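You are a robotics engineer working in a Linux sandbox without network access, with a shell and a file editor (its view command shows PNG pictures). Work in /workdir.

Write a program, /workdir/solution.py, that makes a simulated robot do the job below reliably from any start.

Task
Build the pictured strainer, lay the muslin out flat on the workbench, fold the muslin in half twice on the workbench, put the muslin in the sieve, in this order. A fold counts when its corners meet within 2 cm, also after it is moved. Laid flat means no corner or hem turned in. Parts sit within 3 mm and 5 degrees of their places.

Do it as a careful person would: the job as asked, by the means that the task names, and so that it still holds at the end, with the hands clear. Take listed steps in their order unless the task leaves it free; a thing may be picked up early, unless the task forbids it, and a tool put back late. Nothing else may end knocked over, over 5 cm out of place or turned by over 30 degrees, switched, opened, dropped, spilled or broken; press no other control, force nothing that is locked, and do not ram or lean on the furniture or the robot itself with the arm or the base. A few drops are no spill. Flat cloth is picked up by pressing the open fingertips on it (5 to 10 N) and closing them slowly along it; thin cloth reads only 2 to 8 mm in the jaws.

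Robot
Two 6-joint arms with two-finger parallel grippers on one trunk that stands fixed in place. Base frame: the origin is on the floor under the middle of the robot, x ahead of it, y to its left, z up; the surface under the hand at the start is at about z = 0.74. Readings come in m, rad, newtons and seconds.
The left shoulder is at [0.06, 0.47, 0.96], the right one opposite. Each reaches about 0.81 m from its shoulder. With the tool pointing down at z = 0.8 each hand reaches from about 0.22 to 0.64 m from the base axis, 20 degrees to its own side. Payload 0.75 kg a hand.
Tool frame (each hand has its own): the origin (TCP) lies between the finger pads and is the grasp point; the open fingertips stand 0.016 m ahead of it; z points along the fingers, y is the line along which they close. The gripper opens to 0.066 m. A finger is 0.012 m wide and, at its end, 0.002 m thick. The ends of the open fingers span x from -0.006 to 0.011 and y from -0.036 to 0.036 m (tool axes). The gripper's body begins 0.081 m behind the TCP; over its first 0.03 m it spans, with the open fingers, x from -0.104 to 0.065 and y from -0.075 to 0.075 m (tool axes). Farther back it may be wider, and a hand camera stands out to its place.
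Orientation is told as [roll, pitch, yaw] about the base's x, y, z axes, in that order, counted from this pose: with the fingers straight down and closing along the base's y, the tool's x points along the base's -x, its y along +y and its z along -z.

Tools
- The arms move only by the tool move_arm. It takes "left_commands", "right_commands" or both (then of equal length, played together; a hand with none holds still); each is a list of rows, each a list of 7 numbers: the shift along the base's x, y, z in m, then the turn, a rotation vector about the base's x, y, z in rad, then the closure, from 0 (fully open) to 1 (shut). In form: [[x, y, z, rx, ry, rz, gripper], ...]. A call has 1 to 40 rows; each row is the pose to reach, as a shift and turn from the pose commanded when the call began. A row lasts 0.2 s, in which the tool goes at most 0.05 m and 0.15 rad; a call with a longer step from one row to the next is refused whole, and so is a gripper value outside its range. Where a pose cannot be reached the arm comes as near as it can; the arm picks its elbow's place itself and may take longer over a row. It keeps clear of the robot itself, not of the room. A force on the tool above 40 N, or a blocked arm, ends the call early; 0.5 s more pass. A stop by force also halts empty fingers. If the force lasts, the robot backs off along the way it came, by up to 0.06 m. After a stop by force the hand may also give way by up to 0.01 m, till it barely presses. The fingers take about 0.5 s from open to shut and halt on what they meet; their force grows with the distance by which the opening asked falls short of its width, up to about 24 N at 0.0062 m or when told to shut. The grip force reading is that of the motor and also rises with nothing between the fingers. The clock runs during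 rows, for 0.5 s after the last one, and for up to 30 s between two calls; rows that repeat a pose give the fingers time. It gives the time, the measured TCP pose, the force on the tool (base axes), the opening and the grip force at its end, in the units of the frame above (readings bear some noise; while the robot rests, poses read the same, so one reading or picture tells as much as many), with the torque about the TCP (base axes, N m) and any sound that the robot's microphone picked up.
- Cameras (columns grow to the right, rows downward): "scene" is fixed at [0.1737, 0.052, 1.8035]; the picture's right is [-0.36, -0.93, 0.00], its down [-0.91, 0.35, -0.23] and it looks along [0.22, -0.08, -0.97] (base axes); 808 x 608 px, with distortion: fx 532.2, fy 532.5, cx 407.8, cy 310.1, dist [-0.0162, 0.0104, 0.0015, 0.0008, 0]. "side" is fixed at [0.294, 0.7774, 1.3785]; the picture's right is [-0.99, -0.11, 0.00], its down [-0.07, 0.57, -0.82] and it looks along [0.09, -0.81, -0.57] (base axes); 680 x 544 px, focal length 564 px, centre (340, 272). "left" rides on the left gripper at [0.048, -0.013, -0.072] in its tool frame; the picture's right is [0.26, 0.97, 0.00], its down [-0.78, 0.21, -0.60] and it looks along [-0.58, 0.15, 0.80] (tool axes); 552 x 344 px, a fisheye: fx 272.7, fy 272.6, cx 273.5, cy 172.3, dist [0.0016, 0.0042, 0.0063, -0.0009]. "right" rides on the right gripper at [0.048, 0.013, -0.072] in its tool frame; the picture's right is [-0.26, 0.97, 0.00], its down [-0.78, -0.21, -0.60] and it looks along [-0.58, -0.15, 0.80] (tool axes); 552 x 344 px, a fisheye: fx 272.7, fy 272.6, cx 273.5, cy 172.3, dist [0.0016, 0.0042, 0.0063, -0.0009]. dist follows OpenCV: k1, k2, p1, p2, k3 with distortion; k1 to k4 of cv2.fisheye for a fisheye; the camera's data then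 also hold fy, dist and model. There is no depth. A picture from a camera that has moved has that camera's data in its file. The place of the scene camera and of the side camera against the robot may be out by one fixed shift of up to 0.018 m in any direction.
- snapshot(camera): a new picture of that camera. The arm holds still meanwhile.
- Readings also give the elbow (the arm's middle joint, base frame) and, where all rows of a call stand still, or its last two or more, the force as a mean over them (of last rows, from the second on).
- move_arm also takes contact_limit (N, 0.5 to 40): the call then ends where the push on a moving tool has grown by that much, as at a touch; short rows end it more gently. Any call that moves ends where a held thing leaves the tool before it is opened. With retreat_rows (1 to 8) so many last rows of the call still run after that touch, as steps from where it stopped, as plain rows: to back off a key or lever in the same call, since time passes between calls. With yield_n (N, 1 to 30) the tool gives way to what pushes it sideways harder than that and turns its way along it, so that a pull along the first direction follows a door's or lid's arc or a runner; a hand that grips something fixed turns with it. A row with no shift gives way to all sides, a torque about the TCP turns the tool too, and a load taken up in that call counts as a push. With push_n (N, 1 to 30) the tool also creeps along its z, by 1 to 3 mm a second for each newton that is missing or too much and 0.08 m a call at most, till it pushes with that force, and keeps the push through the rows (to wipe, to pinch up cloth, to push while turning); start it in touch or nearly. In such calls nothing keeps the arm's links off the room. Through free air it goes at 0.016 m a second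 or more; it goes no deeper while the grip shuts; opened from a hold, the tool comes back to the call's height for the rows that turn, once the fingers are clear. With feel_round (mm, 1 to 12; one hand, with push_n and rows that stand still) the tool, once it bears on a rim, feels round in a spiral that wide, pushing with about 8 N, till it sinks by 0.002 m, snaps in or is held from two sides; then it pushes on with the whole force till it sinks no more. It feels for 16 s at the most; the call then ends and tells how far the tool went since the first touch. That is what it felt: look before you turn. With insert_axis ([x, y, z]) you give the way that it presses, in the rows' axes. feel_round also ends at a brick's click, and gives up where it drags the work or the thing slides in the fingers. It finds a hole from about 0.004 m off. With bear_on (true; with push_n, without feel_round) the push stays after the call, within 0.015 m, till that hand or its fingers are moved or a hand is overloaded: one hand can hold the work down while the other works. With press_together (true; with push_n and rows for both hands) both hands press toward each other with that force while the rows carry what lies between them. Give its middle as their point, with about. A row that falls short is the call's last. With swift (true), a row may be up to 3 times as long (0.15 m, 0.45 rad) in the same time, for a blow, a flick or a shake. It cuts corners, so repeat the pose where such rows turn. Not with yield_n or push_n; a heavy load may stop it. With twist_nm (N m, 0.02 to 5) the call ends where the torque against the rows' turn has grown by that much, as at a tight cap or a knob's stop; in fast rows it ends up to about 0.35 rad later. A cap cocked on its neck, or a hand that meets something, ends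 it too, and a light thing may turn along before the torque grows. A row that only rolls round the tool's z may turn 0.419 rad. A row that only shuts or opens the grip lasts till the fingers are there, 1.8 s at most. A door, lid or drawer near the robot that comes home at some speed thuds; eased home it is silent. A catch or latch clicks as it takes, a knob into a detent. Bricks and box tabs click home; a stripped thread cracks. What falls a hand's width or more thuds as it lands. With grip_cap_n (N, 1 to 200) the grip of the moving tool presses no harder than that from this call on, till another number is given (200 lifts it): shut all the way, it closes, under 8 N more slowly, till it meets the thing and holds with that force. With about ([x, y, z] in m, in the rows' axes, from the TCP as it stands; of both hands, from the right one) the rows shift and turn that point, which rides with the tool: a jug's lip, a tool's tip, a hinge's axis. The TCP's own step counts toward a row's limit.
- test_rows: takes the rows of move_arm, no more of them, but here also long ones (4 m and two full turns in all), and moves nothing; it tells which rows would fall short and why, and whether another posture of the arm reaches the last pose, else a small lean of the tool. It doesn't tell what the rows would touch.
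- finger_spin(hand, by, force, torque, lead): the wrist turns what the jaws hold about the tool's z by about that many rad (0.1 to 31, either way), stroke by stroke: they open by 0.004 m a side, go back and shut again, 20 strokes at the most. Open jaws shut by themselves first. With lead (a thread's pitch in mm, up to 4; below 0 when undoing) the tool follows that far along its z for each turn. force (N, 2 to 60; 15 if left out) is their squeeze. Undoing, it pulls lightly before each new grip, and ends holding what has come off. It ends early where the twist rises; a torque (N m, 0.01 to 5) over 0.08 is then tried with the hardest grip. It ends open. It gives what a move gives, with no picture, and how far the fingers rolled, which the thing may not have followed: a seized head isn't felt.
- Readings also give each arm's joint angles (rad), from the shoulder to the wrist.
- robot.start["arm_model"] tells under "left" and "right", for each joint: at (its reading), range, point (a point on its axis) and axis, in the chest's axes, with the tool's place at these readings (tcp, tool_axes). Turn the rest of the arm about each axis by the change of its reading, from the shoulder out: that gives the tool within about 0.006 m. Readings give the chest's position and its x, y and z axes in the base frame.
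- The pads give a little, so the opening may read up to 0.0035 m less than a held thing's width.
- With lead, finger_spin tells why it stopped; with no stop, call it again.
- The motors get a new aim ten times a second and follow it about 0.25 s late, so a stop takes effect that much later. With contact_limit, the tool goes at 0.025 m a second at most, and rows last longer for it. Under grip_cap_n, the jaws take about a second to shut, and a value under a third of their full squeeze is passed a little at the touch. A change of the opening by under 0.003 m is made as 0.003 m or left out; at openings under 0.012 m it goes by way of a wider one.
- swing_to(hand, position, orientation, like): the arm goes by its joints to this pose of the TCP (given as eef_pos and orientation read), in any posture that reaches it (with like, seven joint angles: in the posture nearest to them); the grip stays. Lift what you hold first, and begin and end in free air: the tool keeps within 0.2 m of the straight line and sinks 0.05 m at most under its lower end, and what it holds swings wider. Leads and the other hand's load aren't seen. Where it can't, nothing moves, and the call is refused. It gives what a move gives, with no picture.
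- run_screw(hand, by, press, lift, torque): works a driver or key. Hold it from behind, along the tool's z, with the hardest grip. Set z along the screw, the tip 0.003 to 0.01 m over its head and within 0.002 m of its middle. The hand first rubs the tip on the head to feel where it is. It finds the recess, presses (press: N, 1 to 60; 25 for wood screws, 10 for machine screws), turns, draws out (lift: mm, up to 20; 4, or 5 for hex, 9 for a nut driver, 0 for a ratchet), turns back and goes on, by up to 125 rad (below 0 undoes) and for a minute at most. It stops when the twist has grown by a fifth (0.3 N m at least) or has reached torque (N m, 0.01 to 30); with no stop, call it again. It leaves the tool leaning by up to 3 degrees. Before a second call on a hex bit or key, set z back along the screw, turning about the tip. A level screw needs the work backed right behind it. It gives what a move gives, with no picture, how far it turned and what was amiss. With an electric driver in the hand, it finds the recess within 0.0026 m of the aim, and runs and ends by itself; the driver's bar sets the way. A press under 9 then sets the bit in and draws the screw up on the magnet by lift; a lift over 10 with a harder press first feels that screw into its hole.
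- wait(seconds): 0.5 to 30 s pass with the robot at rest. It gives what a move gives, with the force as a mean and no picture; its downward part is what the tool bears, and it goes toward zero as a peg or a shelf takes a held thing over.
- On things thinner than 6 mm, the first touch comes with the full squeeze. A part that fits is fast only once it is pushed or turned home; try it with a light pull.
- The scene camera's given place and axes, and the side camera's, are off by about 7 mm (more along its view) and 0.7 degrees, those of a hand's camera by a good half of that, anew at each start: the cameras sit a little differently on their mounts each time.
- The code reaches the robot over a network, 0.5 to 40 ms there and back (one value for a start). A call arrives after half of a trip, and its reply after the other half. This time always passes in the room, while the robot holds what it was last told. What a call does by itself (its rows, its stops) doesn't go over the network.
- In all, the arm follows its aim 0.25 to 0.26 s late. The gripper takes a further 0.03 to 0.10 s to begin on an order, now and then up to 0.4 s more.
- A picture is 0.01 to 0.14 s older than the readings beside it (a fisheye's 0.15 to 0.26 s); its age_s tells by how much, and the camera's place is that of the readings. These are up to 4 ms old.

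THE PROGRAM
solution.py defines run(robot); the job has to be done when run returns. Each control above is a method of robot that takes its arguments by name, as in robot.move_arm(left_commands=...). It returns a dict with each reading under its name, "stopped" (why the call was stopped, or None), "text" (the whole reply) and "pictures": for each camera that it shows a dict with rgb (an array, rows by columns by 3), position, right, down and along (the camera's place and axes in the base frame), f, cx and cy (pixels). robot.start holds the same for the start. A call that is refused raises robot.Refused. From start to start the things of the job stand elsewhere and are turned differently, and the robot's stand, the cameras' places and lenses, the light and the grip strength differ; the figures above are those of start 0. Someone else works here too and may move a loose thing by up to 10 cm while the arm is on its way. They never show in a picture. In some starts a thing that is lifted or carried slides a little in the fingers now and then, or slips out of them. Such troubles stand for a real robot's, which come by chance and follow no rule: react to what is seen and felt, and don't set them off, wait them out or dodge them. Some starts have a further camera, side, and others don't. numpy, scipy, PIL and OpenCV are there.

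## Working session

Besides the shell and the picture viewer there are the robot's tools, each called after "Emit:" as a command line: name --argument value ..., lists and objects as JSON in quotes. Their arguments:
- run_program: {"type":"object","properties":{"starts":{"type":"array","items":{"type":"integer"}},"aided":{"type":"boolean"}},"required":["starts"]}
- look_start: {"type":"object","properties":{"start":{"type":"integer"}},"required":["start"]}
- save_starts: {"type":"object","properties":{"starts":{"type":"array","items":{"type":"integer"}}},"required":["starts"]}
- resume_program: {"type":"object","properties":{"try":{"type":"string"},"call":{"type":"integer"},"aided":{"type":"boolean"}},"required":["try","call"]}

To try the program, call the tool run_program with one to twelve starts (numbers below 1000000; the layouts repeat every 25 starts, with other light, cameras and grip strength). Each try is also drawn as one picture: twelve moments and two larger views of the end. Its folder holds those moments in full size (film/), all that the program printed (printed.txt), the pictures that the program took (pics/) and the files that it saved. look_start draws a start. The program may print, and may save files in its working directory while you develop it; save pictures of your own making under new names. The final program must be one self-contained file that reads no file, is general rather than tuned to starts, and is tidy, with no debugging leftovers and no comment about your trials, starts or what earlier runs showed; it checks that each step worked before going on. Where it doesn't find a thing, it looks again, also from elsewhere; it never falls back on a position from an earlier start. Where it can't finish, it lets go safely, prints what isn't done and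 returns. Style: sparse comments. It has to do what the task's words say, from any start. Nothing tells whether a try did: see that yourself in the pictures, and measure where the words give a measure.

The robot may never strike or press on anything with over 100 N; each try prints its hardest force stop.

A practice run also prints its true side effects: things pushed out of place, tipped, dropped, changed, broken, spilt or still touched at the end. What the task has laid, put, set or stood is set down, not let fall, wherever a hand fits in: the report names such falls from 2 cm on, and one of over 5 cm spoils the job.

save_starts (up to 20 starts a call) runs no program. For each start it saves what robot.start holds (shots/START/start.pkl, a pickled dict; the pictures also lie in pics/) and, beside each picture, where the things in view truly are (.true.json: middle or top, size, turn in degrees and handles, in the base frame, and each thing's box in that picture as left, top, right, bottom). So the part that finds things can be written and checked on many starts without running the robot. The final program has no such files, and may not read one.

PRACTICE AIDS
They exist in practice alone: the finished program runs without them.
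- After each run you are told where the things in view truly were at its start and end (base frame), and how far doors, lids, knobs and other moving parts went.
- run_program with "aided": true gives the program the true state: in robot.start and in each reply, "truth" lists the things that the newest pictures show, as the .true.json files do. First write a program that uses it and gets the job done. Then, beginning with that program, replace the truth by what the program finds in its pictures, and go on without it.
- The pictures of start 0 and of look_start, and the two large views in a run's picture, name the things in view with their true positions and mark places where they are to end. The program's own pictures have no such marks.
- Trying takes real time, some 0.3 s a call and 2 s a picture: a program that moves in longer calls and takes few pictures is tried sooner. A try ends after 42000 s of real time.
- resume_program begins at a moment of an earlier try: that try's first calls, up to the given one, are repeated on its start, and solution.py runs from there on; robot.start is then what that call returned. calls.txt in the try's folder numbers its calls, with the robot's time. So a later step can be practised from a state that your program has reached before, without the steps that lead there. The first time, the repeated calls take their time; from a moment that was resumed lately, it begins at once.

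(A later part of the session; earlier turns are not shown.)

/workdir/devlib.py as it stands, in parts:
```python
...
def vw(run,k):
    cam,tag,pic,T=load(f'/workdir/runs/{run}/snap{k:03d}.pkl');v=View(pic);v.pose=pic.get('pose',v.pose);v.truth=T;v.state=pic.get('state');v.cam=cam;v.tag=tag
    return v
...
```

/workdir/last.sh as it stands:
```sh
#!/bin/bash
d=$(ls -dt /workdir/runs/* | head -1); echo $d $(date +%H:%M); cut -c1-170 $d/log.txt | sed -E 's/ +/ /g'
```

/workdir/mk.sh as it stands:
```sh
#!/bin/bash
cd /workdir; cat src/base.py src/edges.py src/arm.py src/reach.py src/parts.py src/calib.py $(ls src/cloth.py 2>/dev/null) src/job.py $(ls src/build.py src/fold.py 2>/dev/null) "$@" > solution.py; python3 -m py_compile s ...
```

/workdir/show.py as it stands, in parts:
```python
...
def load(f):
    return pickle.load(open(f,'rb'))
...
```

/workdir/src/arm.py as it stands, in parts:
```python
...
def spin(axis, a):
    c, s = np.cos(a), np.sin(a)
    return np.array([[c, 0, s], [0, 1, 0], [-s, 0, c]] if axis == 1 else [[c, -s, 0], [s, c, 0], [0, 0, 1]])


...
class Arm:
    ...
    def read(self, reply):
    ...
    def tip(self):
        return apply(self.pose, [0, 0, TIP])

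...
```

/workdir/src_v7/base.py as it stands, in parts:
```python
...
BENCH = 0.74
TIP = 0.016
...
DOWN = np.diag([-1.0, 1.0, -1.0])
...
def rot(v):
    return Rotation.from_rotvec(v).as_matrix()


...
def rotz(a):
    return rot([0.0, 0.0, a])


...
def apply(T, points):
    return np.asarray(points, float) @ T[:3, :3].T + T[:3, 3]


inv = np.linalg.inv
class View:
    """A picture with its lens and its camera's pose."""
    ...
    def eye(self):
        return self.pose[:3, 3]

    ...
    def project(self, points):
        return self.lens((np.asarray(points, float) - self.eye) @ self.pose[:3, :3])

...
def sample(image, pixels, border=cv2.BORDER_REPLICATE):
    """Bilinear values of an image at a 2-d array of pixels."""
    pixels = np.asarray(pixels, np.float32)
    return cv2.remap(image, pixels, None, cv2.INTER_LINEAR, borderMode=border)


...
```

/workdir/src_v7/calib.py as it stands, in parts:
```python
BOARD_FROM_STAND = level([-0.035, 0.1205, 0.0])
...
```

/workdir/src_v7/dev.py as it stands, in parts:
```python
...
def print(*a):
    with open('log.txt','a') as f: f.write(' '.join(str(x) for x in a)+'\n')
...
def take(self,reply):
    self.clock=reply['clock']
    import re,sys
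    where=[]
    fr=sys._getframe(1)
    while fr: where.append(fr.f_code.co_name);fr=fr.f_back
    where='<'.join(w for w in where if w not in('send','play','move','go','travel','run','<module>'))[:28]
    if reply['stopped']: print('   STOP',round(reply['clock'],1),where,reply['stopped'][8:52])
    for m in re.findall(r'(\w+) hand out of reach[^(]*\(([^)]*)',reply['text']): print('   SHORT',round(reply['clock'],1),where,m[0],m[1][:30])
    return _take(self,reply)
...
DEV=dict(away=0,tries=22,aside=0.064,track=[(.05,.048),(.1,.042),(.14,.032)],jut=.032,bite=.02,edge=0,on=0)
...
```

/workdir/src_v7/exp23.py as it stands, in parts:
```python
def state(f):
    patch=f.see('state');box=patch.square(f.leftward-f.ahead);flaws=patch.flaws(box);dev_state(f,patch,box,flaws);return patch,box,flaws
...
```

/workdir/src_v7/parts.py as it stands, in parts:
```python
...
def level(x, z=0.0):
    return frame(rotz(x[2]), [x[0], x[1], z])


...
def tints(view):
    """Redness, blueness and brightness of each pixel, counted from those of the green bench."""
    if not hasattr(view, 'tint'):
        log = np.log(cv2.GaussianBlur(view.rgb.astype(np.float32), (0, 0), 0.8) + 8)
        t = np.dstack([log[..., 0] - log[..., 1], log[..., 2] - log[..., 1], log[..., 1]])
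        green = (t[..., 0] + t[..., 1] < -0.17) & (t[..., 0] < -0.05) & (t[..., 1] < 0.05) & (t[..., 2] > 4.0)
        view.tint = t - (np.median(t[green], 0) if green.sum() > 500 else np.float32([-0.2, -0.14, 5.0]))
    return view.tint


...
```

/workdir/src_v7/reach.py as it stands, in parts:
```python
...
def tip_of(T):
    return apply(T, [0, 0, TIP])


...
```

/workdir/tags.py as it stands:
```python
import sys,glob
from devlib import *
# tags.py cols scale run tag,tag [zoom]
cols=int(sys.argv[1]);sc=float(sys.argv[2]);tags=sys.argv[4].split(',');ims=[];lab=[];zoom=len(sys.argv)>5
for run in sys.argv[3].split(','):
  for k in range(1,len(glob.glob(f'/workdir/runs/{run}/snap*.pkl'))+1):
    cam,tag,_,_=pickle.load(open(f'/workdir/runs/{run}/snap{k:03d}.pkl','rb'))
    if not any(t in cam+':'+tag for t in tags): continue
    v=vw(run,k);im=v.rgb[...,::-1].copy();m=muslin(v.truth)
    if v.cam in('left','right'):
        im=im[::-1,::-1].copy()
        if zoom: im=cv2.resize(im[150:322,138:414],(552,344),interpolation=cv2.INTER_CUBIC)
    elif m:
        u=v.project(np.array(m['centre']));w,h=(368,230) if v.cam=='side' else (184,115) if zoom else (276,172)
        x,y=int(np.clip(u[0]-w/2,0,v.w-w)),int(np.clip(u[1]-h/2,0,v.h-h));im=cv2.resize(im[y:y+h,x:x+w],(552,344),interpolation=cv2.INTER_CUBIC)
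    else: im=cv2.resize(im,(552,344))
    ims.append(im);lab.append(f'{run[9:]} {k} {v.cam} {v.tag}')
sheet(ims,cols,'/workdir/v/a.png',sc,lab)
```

```bash
cd /workdir && for s in 3 2 7; do echo == $s; cat runs/050_start$s/log.txt | sed -E 's/ +/ /g; s/t.s body//' | cut -c1-90; done
```

```text
== 3
l -0.3 0 0.5  0.007 0.225 0.165
l -0.3 0 0.8  0.005 0.219 0.166
l -0.3 0.2 0.5  0.005 0.203 0.16
l -0.3 0.2 0.8  0.006 0.204 0.166
l -0.3 0.4 0.5  0.006 0.184 0.159
l -0.3 0.4 0.8  0.007 0.185 0.161
l -0.3 0.6 0.5  0.004 0.178 0.173
l -0.3 0.6 0.8  0.004 0.174 0.162
l 0 0 0.5  0.004 0.238 0.172
l 0 0 0.8  0.006 0.24 0.174
l 0 0.2 0.5  0.004 0.214 0.16
l 0 0.2 0.8  0.006 0.224 0.166
l 0 0.4 0.5  0.004 0.19 0.15
l 0 0.4 0.8  0.006 0.204 0.156
l 0 0.6 0.5  0.005 0.183 0.159
l 0 0.6 0.8  0.005 0.191 0.155
l 0.3 0 0.5  0.004 0.246 0.159
l 0.3 0 0.8  0.006 0.256 0.163
l 0.3 0.2 0.5  0.005 0.223 0.153
l 0.3 0.2 0.8  0.006 0.24 0.159
l 0.3 0.4 0.5  0.006 0.212 0.156
l 0.3 0.4 0.8  0.006 0.22 0.152
l 0.3 0.6 0.5  0.003 0.205 0.164
l 0.3 0.6 0.8  0.005 0.215 0.157
r 0 0 0.5  0.004 0.238 0.172
r 0 0 0.8  0.006 0.24 0.174
r 0 0.2 0.5  0.004 0.214 0.16
r 0 0.2 0.8  0.006 0.224 0.166
r 0 0.4 0.5  0.005 0.191 0.151
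r 0 0.4 0.8  0.006 0.204 0.156
r 0 0.6 0.5  0.005 0.183 0.159
r 0 0.6 0.8  0.004 0.19 0.154
right [-19.2 29.8] [-0.22 0.28 2.4 0.87 0.9 -0.73]
 0.008 [-26.4 -7.8] [-15.4 -7. ] [-28.3 -7. 19.8]
 STOP 25.8 _run_code<_run_module_as_mai in row 7 (right hand): the force on the tool
 0.016 [-27.6 -15.8] [-22.4 -14.4] [ 0.7 -0.7 5.1]
 STOP 29.7 _run_code<_run_module_as_mai in row 4 (right hand): the force on the tool
 0.026 [-28.3 -23.6] [-28.3 -22.9] [ 1.7 -3.5 6.6]
 SHORT 39.4 _run_code<_run_module_as_mai left row 25: joint 2 at its end (1 
 SHORT 40.1 _run_code<_run_module_as_mai left row 1: joint 2 at its end (1 i
 SHORT 40.9 _run_code<_run_module_as_mai left row 1: joint 2 at its end (1 i
left [-28.8 59.5] [-1.14 1.21 0.42 -0.41 0.95 -1.07]
 SHORT 41.6 _run_code<_run_module_as_mai left row 1: joint 2 at its end (1 i
 SHORT 42.3 _run_code<_run_module_as_mai left row 1: joint 2 at its end (1 i
 SHORT 43.2 _run_code<_run_module_as_mai left row 1: joint 2 at its end (1 i
 SHORT 43.9 _run_code<_run_module_as_mai left row 1: joint 2 at its end (1 i
 SHORT 44.7 _run_code<_run_module_as_mai left row 1: joint 2 at its end (1 i
 SHORT 45.5 _run_code<_run_module_as_mai left row 1: joint 2 at its end (1 i
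 SHORT 46.2 _run_code<_run_module_as_mai left row 1: joint 2 at its end (1 i
 SHORT 46.9 _run_code<_run_module_as_mai left row 1: joint 2 at its end (1 i
 SHORT 47.7 _run_code<_run_module_as_mai left row 1: joint 2 at its end (1 i
 SHORT 48.4 _run_code<_run_module_as_mai left row 1: joint 2 at its end (1 i
 SHORT 49.2 _run_code<_run_module_as_mai left row 1: joint 2 at its end (1 i
 SHORT 49.9 _run_code<_run_module_as_mai left row 1: joint 2 at its end (1 i
 SHORT 50.6 _run_code<_run_module_as_mai left row 1: joint 2 at its end (1 i
 SHORT 51.3 _run_code<_run_module_as_mai left row 1: joint 2 at its end (1 i
 SHORT 52.1 _run_code<_run_module_as_mai left row 1: joint 2 at its end (1 i
 SHORT 52.8 _run_code<_run_module_as_mai left row 1: joint 2 at its end (1 i
 0.008 [-36.3 15.1] [-27.9 5.2] [-8.4 18.1 5.3]
 SHORT 53.8 _run_code<_run_module_as_mai left row 1: joint 2 at its end (1 i
 SHORT 54.5 _run_code<_run_module_as_mai left row 1: joint 2 at its end (1 i
 SHORT 55.2 _run_code<_run_module_as_mai left row 1: joint 2 at its end (1 i
 SHORT 56.0 _run_code<_run_module_as_mai left row 1: joint 2 at its end (1 i
 SHORT 56.7 _run_code<_run_module_as_mai left row 1: joint 2 at its end (1 i
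 SHORT 57.4 _run_code<_run_module_as_mai left row 1: joint 2 at its end (1 i
 SHORT 58.2 _run_code<_run_module_as_mai left row 1: joint 2 at its end (1 i
 SHORT 59.0 _run_code<_run_module_as_mai left row 1: joint 2 at its end (1 i
 SHORT 59.8 _run_code<_run_module_as_mai left row 1: joint 2 at its end (1 i
 SHORT 60.5 _run_code<_run_module_as_mai left row 1: joint 2 at its end (1 i
 SHORT 61.2 _run_code<_run_module_as_mai left row 1: joint 2 at its end (1 i
 SHORT 61.9 _run_code<_run_module_as_mai left row 1: joint 2 at its end (1 i
 SHORT 62.6 _run_code<_run_module_as_mai left row 1: joint 2 at its end (1 i
 SHORT 63.4 _run_code<_run_module_as_mai left row 1: joint 2 at its end (1 i
 SHORT 64.1 _run_code<_run_module_as_mai left row 1: joint 2 at its end (1 i
 SHORT 64.9 _run_code<_run_module_as_mai left row 1: joint 2 at its end (1 i
 0.016 [-32.9 -7.9] [-26.3 -8.3] [-2.2 2.9 4. ]
 SHORT 65.7 _run_code<_run_module_as_mai left row 1: joint 2 at its end (1 i
 SHORT 66.4 _run_code<_run_module_as_mai left row 1: joint 2 at its end (1 i
 SHORT 67.2 _run_code<_run_module_as_mai left row 1: joint 2 at its end (1 i
 SHORT 67.9 _run_code<_run_module_as_mai left row 1: joint 2 at its end (1 i
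 SHORT 68.6 _run_code<_run_module_as_mai left row 1: joint 2 at its end (1 i
 SHORT 69.3 _run_code<_run_module_as_mai left row 1: joint 2 at its end (1 i
 SHORT 70.0 _run_code<_run_module_as_mai left row 1: joint 2 at its end (1 i
 SHORT 70.8 _run_code<_run_module_as_mai left row 1: joint 2 at its end (1 i
 SHORT 71.5 _run_code<_run_module_as_mai left row 1: joint 2 at its end (1 i
 SHORT 72.2 _run_code<_run_module_as_mai left row 1: joint 2 at its end (1 i
 SHORT 72.9 _run_code<_run_module_as_mai left row 1: joint 2 at its end (1 i
 SHORT 73.9 _run_code<_run_module_as_mai left row 1: joint 2 at its end (1 i
 SHORT 74.6 _run_code<_run_module_as_mai left row 1: joint 2 at its end (1 i
 SHORT 75.3 _run_code<_run_module_as_mai left row 1: joint 2 at its end (1 i
 SHORT 76.0 _run_code<_run_module_as_mai left row 1: joint 2 at its end (1 i
 SHORT 76.7 _run_code<_run_module_as_mai left row 1: joint 2 at its end (1 i
 SHORT 77.4 _run_code<_run_module_as_mai left row 1: joint 2 at its end (1 i
 SHORT 78.2 _run_code<_run_module_as_mai left row 1: joint 2 at its end (1 i
 0.026 [-33.3 0.6] [-27.7 -11.1] [-0.1 -1.1 1.8]
 SHORT 78.9 _run_code<_run_module_as_mai left row 1: joint 2 at its end (1 i
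 SHORT 79.6 _run_code<_run_module_as_mai left row 1: joint 2 at its end (1 i
 SHORT 80.3 _run_code<_run_module_as_mai left row 1: joint 2 at its end (1 i
 SHORT 81.2 _run_code<_run_module_as_mai left row 1: joint 2 at its end (1 i
== 2
right [-19.9 28.6] [ 0.68 0.32 2.32 1.31 0.54 -0.37]
 0.008 [-28.7 -8.8] [-17.9 -7.4] [-25.4 -14.5 21.3]
 STOP 15.5 _run_code<_run_module_as_mai in row 7 (right hand): the force on the tool
 0.016 [-29.2 -15.3] [-24.8 -14.6] [ 0. -0.9 4.1]
 STOP 19.1 _run_code<_run_module_as_mai in row 4 (right hand): the force on the tool
 0.026 [-31.1 -23.5] [-31.2 -23. ] [-1.7 -1.1 7.9]
left [-16.4 28.3] [-0.93 0.56 1.84 -0.98 0.53 -0.04]
 STOP 32.6 _run_code<_run_module_as_mai in row 6 (left hand): the force on the tool 
 0.008 [-24.7 -5.9] [-17.7 -6.1] [ 2.8 -2.1 2.5]
 STOP 37.0 _run_code<_run_module_as_mai in row 7 (left hand): the force on the tool 
 0.016 [-29. -17.8] [-26.1 -14.5] [ 3.4 -4.5 0.6]
 STOP 41.0 _run_code<_run_module_as_mai in row 5 (left hand): the force on the tool 
 0.026 [-29.8 -22.1] [-30.6 -21.3] [ 2.6 -3.6 1.9]
== 7
right [-22.8 29.5] [-0.16 0.22 2.52 0.84 0.86 -0.87]
 0.008 [-27.6 -9.5] [-19.4 -9.4] [-27.3 -6.3 13.8]
 STOP 14.8 _run_code<_run_module_as_mai in row 7 (right hand): the force on the tool
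 0.016 [-27.3 -16.3] [-24.7 -14.9] [ 2.4 -3.2 6.9]
 STOP 18.4 _run_code<_run_module_as_mai in row 4 (right hand): the force on the tool
 0.026 [-32.2 -25.3] [-32. -25.] [ 0.1 -0.9 6.2]
left [-15.4 35.8] [-1.2 1.14 0.65 -0.37 0.85 -1.01]
 SHORT 32.0 _run_code<_run_module_as_mai left row 5: joint 2 at its end (1 i
 SHORT 32.7 _run_code<_run_module_as_mai left row 1: joint 2 at its end (1 i
 SHORT 33.5 _run_code<_run_module_as_mai left row 1: joint 2 at its end (1 i
 0.008 [-26. -7.7] [-10.9 -4.4] [ 2. -13.9 7.5]
 SHORT 36.8 _run_code<_run_module_as_mai left row 2: joint 2 at its end (1 i
 SHORT 37.5 _run_code<_run_module_as_mai left row 1: joint 2 at its end (1 i
 SHORT 38.2 _run_code<_run_module_as_mai left row 1: joint 2 at its end (1 i
 SHORT 39.0 _run_code<_run_module_as_mai left row 1: joint 2 at its end (1 i
 0.016 [-17.6 -13.8] [-17.8 -13. ] [-0.4 -4. 18.2]
 SHORT 40.0 _run_code<_run_module_as_mai left row 2: joint 2 at its end (1 i
 SHORT 41.1 _run_code<_run_module_as_mai left row 3: joint 2 at its end (1 i
 SHORT 41.9 _run_code<_run_module_as_mai left row 1: joint 2 at its end (1 i
 SHORT 42.6 _run_code<_run_module_as_mai left row 1: joint 2 at its end (1 i
 SHORT 43.4 _run_code<_run_module_as_mai left row 1: joint 2 at its end (1 i
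 SHORT 44.2 _run_code<_run_module_as_mai left row 1: joint 2 at its end (1 i
 SHORT 45.0 _run_code<_run_module_as_mai left row 1: joint 2 at its end (1 i
 SHORT 45.7 _run_code<_run_module_as_mai left row 1: joint 2 at its end (1 i
 SHORT 46.5 _run_code<_run_module_as_mai left row 1: joint 2 at its end (1 i
 SHORT 47.2 _run_code<_run_module_as_mai left row 1: joint 2 at its end (1 i
 SHORT 48.0 _run_code<_run_module_as_mai left row 1: joint 2 at its end (1 i
 SHORT 48.7 _run_code<_run_module_as_mai left row 1: joint 2 at its end (1 i
 0.026 [-30.7 -27.5] [-31.4 -27.4] [-11.4 -3.7 6.2]
 SHORT 49.5 _run_code<_run_module_as_mai left row 1: joint 2 at its end (1 i
```

```bash
cd /workdir; cat > t46.py <<'E'
from devlib import *
D=[]
for l in open('runs/050_start3/log.txt'):
    p=l.split()
    if p[0]=='l': D.append((rotz(float(p[1]))@spin(1,float(p[2]))@rot([-float(p[3]),0,0])@DOWN,float(p[-2])))
Rs=np.array([d[0] for d in D]);X=np.array([d[1] for d in D])
def model(x):
    c=x.reshape(-1,4);return np.max([s[3]-(Rs@(s[:3]*[1,sy,1]-[0,0,TIP]))[:,0] for s in c for sy in(1,-1)],0)
for x0 in ([.066,0,-.1,.172,.03,.075,-.09,.172],[.066,0,-.1,.172,.03,.075,-.09,.172,.03,.045,-.04,.172]):
    x0=np.array(x0);r=optimize.least_squares(lambda x:np.r_[model(x)-X,0.03*(x-x0),(x-x0)[3::4]],x0);print(r.x.reshape(-1,4),((model(r.x)-X)*1000).round())
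E
python3 t46.py; python3 - <<'E'
s=open('/workdir/src/dev.py').read()
s=s.replace("""print('   SHORT',round(reply['clock'],1),where,m[0],m[1][:30])""","""
        if reply['clock']>DEV.get('short',0)+3: print('   SHORT',round(reply['clock'],1),where,m[0],m[1][:30])
        DEV['short']=reply['clock']""")
open('/workdir/src/dev.py','w').write(s)
E
python3 tags.py 4 0.65 050_start2 hover,touch
```

```text
[[ 0.0635 -0.     -0.0726  0.1724]
 [ 0.0271  0.0474 -0.0297  0.1713]] [ -4.  -5.   2.  -3.   3.   2. -10.   0.  -2.  -4.   5.  -2.  11.   3.   1.   4.  -0.  -4.   7.  -1.  -0.   4.  -3.  -2.]
[[ 0.0648 -0.     -0.0803  0.1717]
 [ 0.0341  0.0432 -0.0425  0.1719]
 [ 0.0392  0.0138 -0.0319  0.1718]] [-5. -6. -0. -5.  1. -0. -5.  3. -2. -4.  4. -2.  8.  1.  1.  4.  1. -2.  7.  0. -1.  4. -3. -0.]
```

View /workdir/v/a.png

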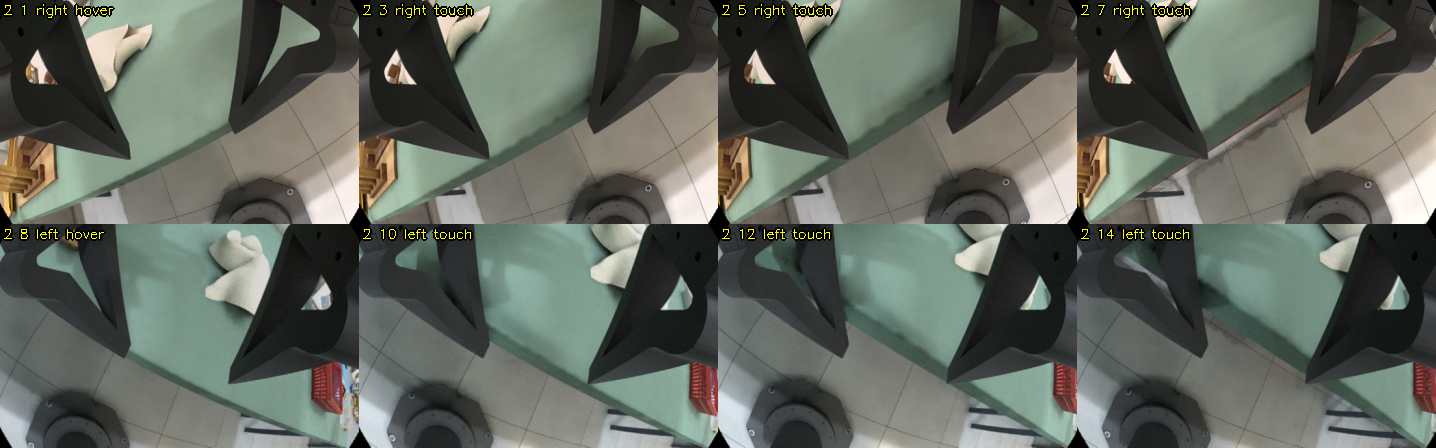

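```bash
cd /workdir && python3 - <<'E'
s=open('src/parts.py').read()
s=s.replace("""        green = (t[..., 0] + t[..., 1] < -0.17) & (t[..., 0] < -0.05) & (t[..., 1] < 0.05) & (t[..., 2] > 4.0)
        view.tint = t - (np.median(t[green], 0) if green.sum() > 500 else np.float32([-0.2, -0.14, 5.0]))
""","""        green = t[(t[..., 0] + t[..., 1] < -0.17) & (t[..., 0] < -0.05) & (t[..., 1] < 0.05) & (t[..., 2] > 4.0)]
        green = green if len(green) > 500 else np.float32([[-0.2, -0.14, 5.0]])
        view.tint = t - np.median(green[green[:, 0] < np.percentile(green[:, 0], 5) + 0.13], 0)
""")
open('src/parts.py','w').write(s)
E
cat > t47.py <<'E'
from devlib import *
def old(view):
    log=np.log(cv2.GaussianBlur(view.rgb.astype(np.float32),(0,0),0.8)+8);t=np.dstack([log[...,0]-log[...,1],log[...,2]-log[...,1],log[...,1]])
    g=(t[...,0]+t[...,1]<-0.17)&(t[...,0]<-0.05)&(t[...,1]<0.05)&(t[...,2]>4.0);return t-np.median(t[g],0),np.median(t[g],0)
d=[];refs=[]
for s in range(25):
    st=pickle.load(open(f'shots/{s}/start.pkl','rb'))
    for c in('scene','left','right'):
        v=View(st['pictures'][c]);o,r=old(v);d.append((tints(v)-o)[0,0]);refs.append(r)
print('ref change',np.abs(d).max(0),np.min(refs,0),np.max(refs,0))
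rows=[]
for s in (3,2,7):
    run=f'050_start{s}';st=pickle.load(open(f'states/{s}.pkl','rb'));B=st['board']@inv(BOARD_FROM_STAND)@level([-.234,0,0],0);B[2,3]=BENCH
    for ks in ((1,2,4,6),(8,9,11,13)):
        o=[]
        for k in ks:
            v=vw(run,k);eye=apply(inv(B),v.eye);a=v.state[v.cam];sd=1 if v.cam=='left' else -1;tip=apply(inv(B)@a['pose'],[0,sd*.03,TIP])
            u,w=np.meshgrid(np.arange(-.05,.02,.0005),tip[1]-sd*np.arange(.02,.04,.001),indexing='ij')
            g=sample(np.float32(green(v)),v.project(apply(B,np.stack([u,w,0*u],-1))));ub=np.median(u[np.argmax(g>.5,0),0])
            o.append([eye[0]+(ub-eye[0])*(eye[2]+t)/eye[2] for t in(.03,.035,.04)])
        print(s,v.cam,(np.array(o).T*1000).round(1).tolist())
for run,k in (('048_start7',132),('048_start4',135),('048_start9',264),('048_start3',152),('048_start10',189)):
    st=pickle.load(open(f'runs/{run}/state.pkl','rb'));B=st['board']@inv(BOARD_FROM_STAND)@level([-.234,0,0],0);B[2,3]=BENCH
    v=vw(run,k);tip=apply(inv(B),tip_of(v.state['left']['pose']))
    def col(u0,u1,w0,w1):
        u,w=np.mgrid[u0:u1:10j,w0:w1:10j];return np.median(sample(tints(v),v.project(apply(B,np.stack([u,w+tip[1],0*u],-1)))).reshape(-1,3),0).round(2)
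    print(run,'cloth',col(-.012,-.002,-.05,-.02),'floor',col(-.045,-.035,-.02,.02))
E
python3 t47.py
```

```text
ref change [0.0091 0.0045 0.0149] [-0.265  -0.2241  4.5403] [-0.1079 -0.0759  5.5581]
3 right [[-6.0, -3.0, -4.6, -2.2], [-4.5, -0.8, -2.2, 0.5], [-3.1, 1.5, 0.2, 3.3]]
3 left [[-10.1, -9.2, -8.6, -8.7], [-8.8, -7.3, -6.3, -6.6], [-7.5, -5.3, -4.1, -4.5]]
2 right [[-5.8, -4.6, -4.0, -2.7], [-4.3, -2.3, -1.5, 0.1], [-2.9, 0.0, 1.0, 2.9]]
2 left [[-6.0, -4.3, -4.5, -3.1], [-4.7, -2.2, -2.0, -0.5], [-3.4, -0.0, 0.5, 2.2]]
7 right [[-2.8, -0.5, -1.6, 0.2], [-1.2, 1.9, 0.9, 3.3], [0.4, 4.4, 3.5, 6.3]]
7 left [[-4.4, -4.3, -3.2, -2.9], [-3.1, -2.0, -1.1, 0.2], [-1.7, 0.3, 1.0, 3.3]]
048_start7 cloth [ 0.2  -0.01  0.27] floor [ 0.2   0.   -0.36]
048_start4 cloth [ 0.21 -0.    0.3 ] floor [ 0.19  0.01 -0.28]
048_start9 cloth [ 0.21 -0.02  0.19] floor [ 0.19  0.02 -0.09]
048_start3 cloth [ 0.21 -0.    0.41] floor [ 0.13  0.07 -0.41]
048_start10 cloth [ 0.22 -0.01  0.3 ] floor [ 0.19  0.03 -0.23]
```

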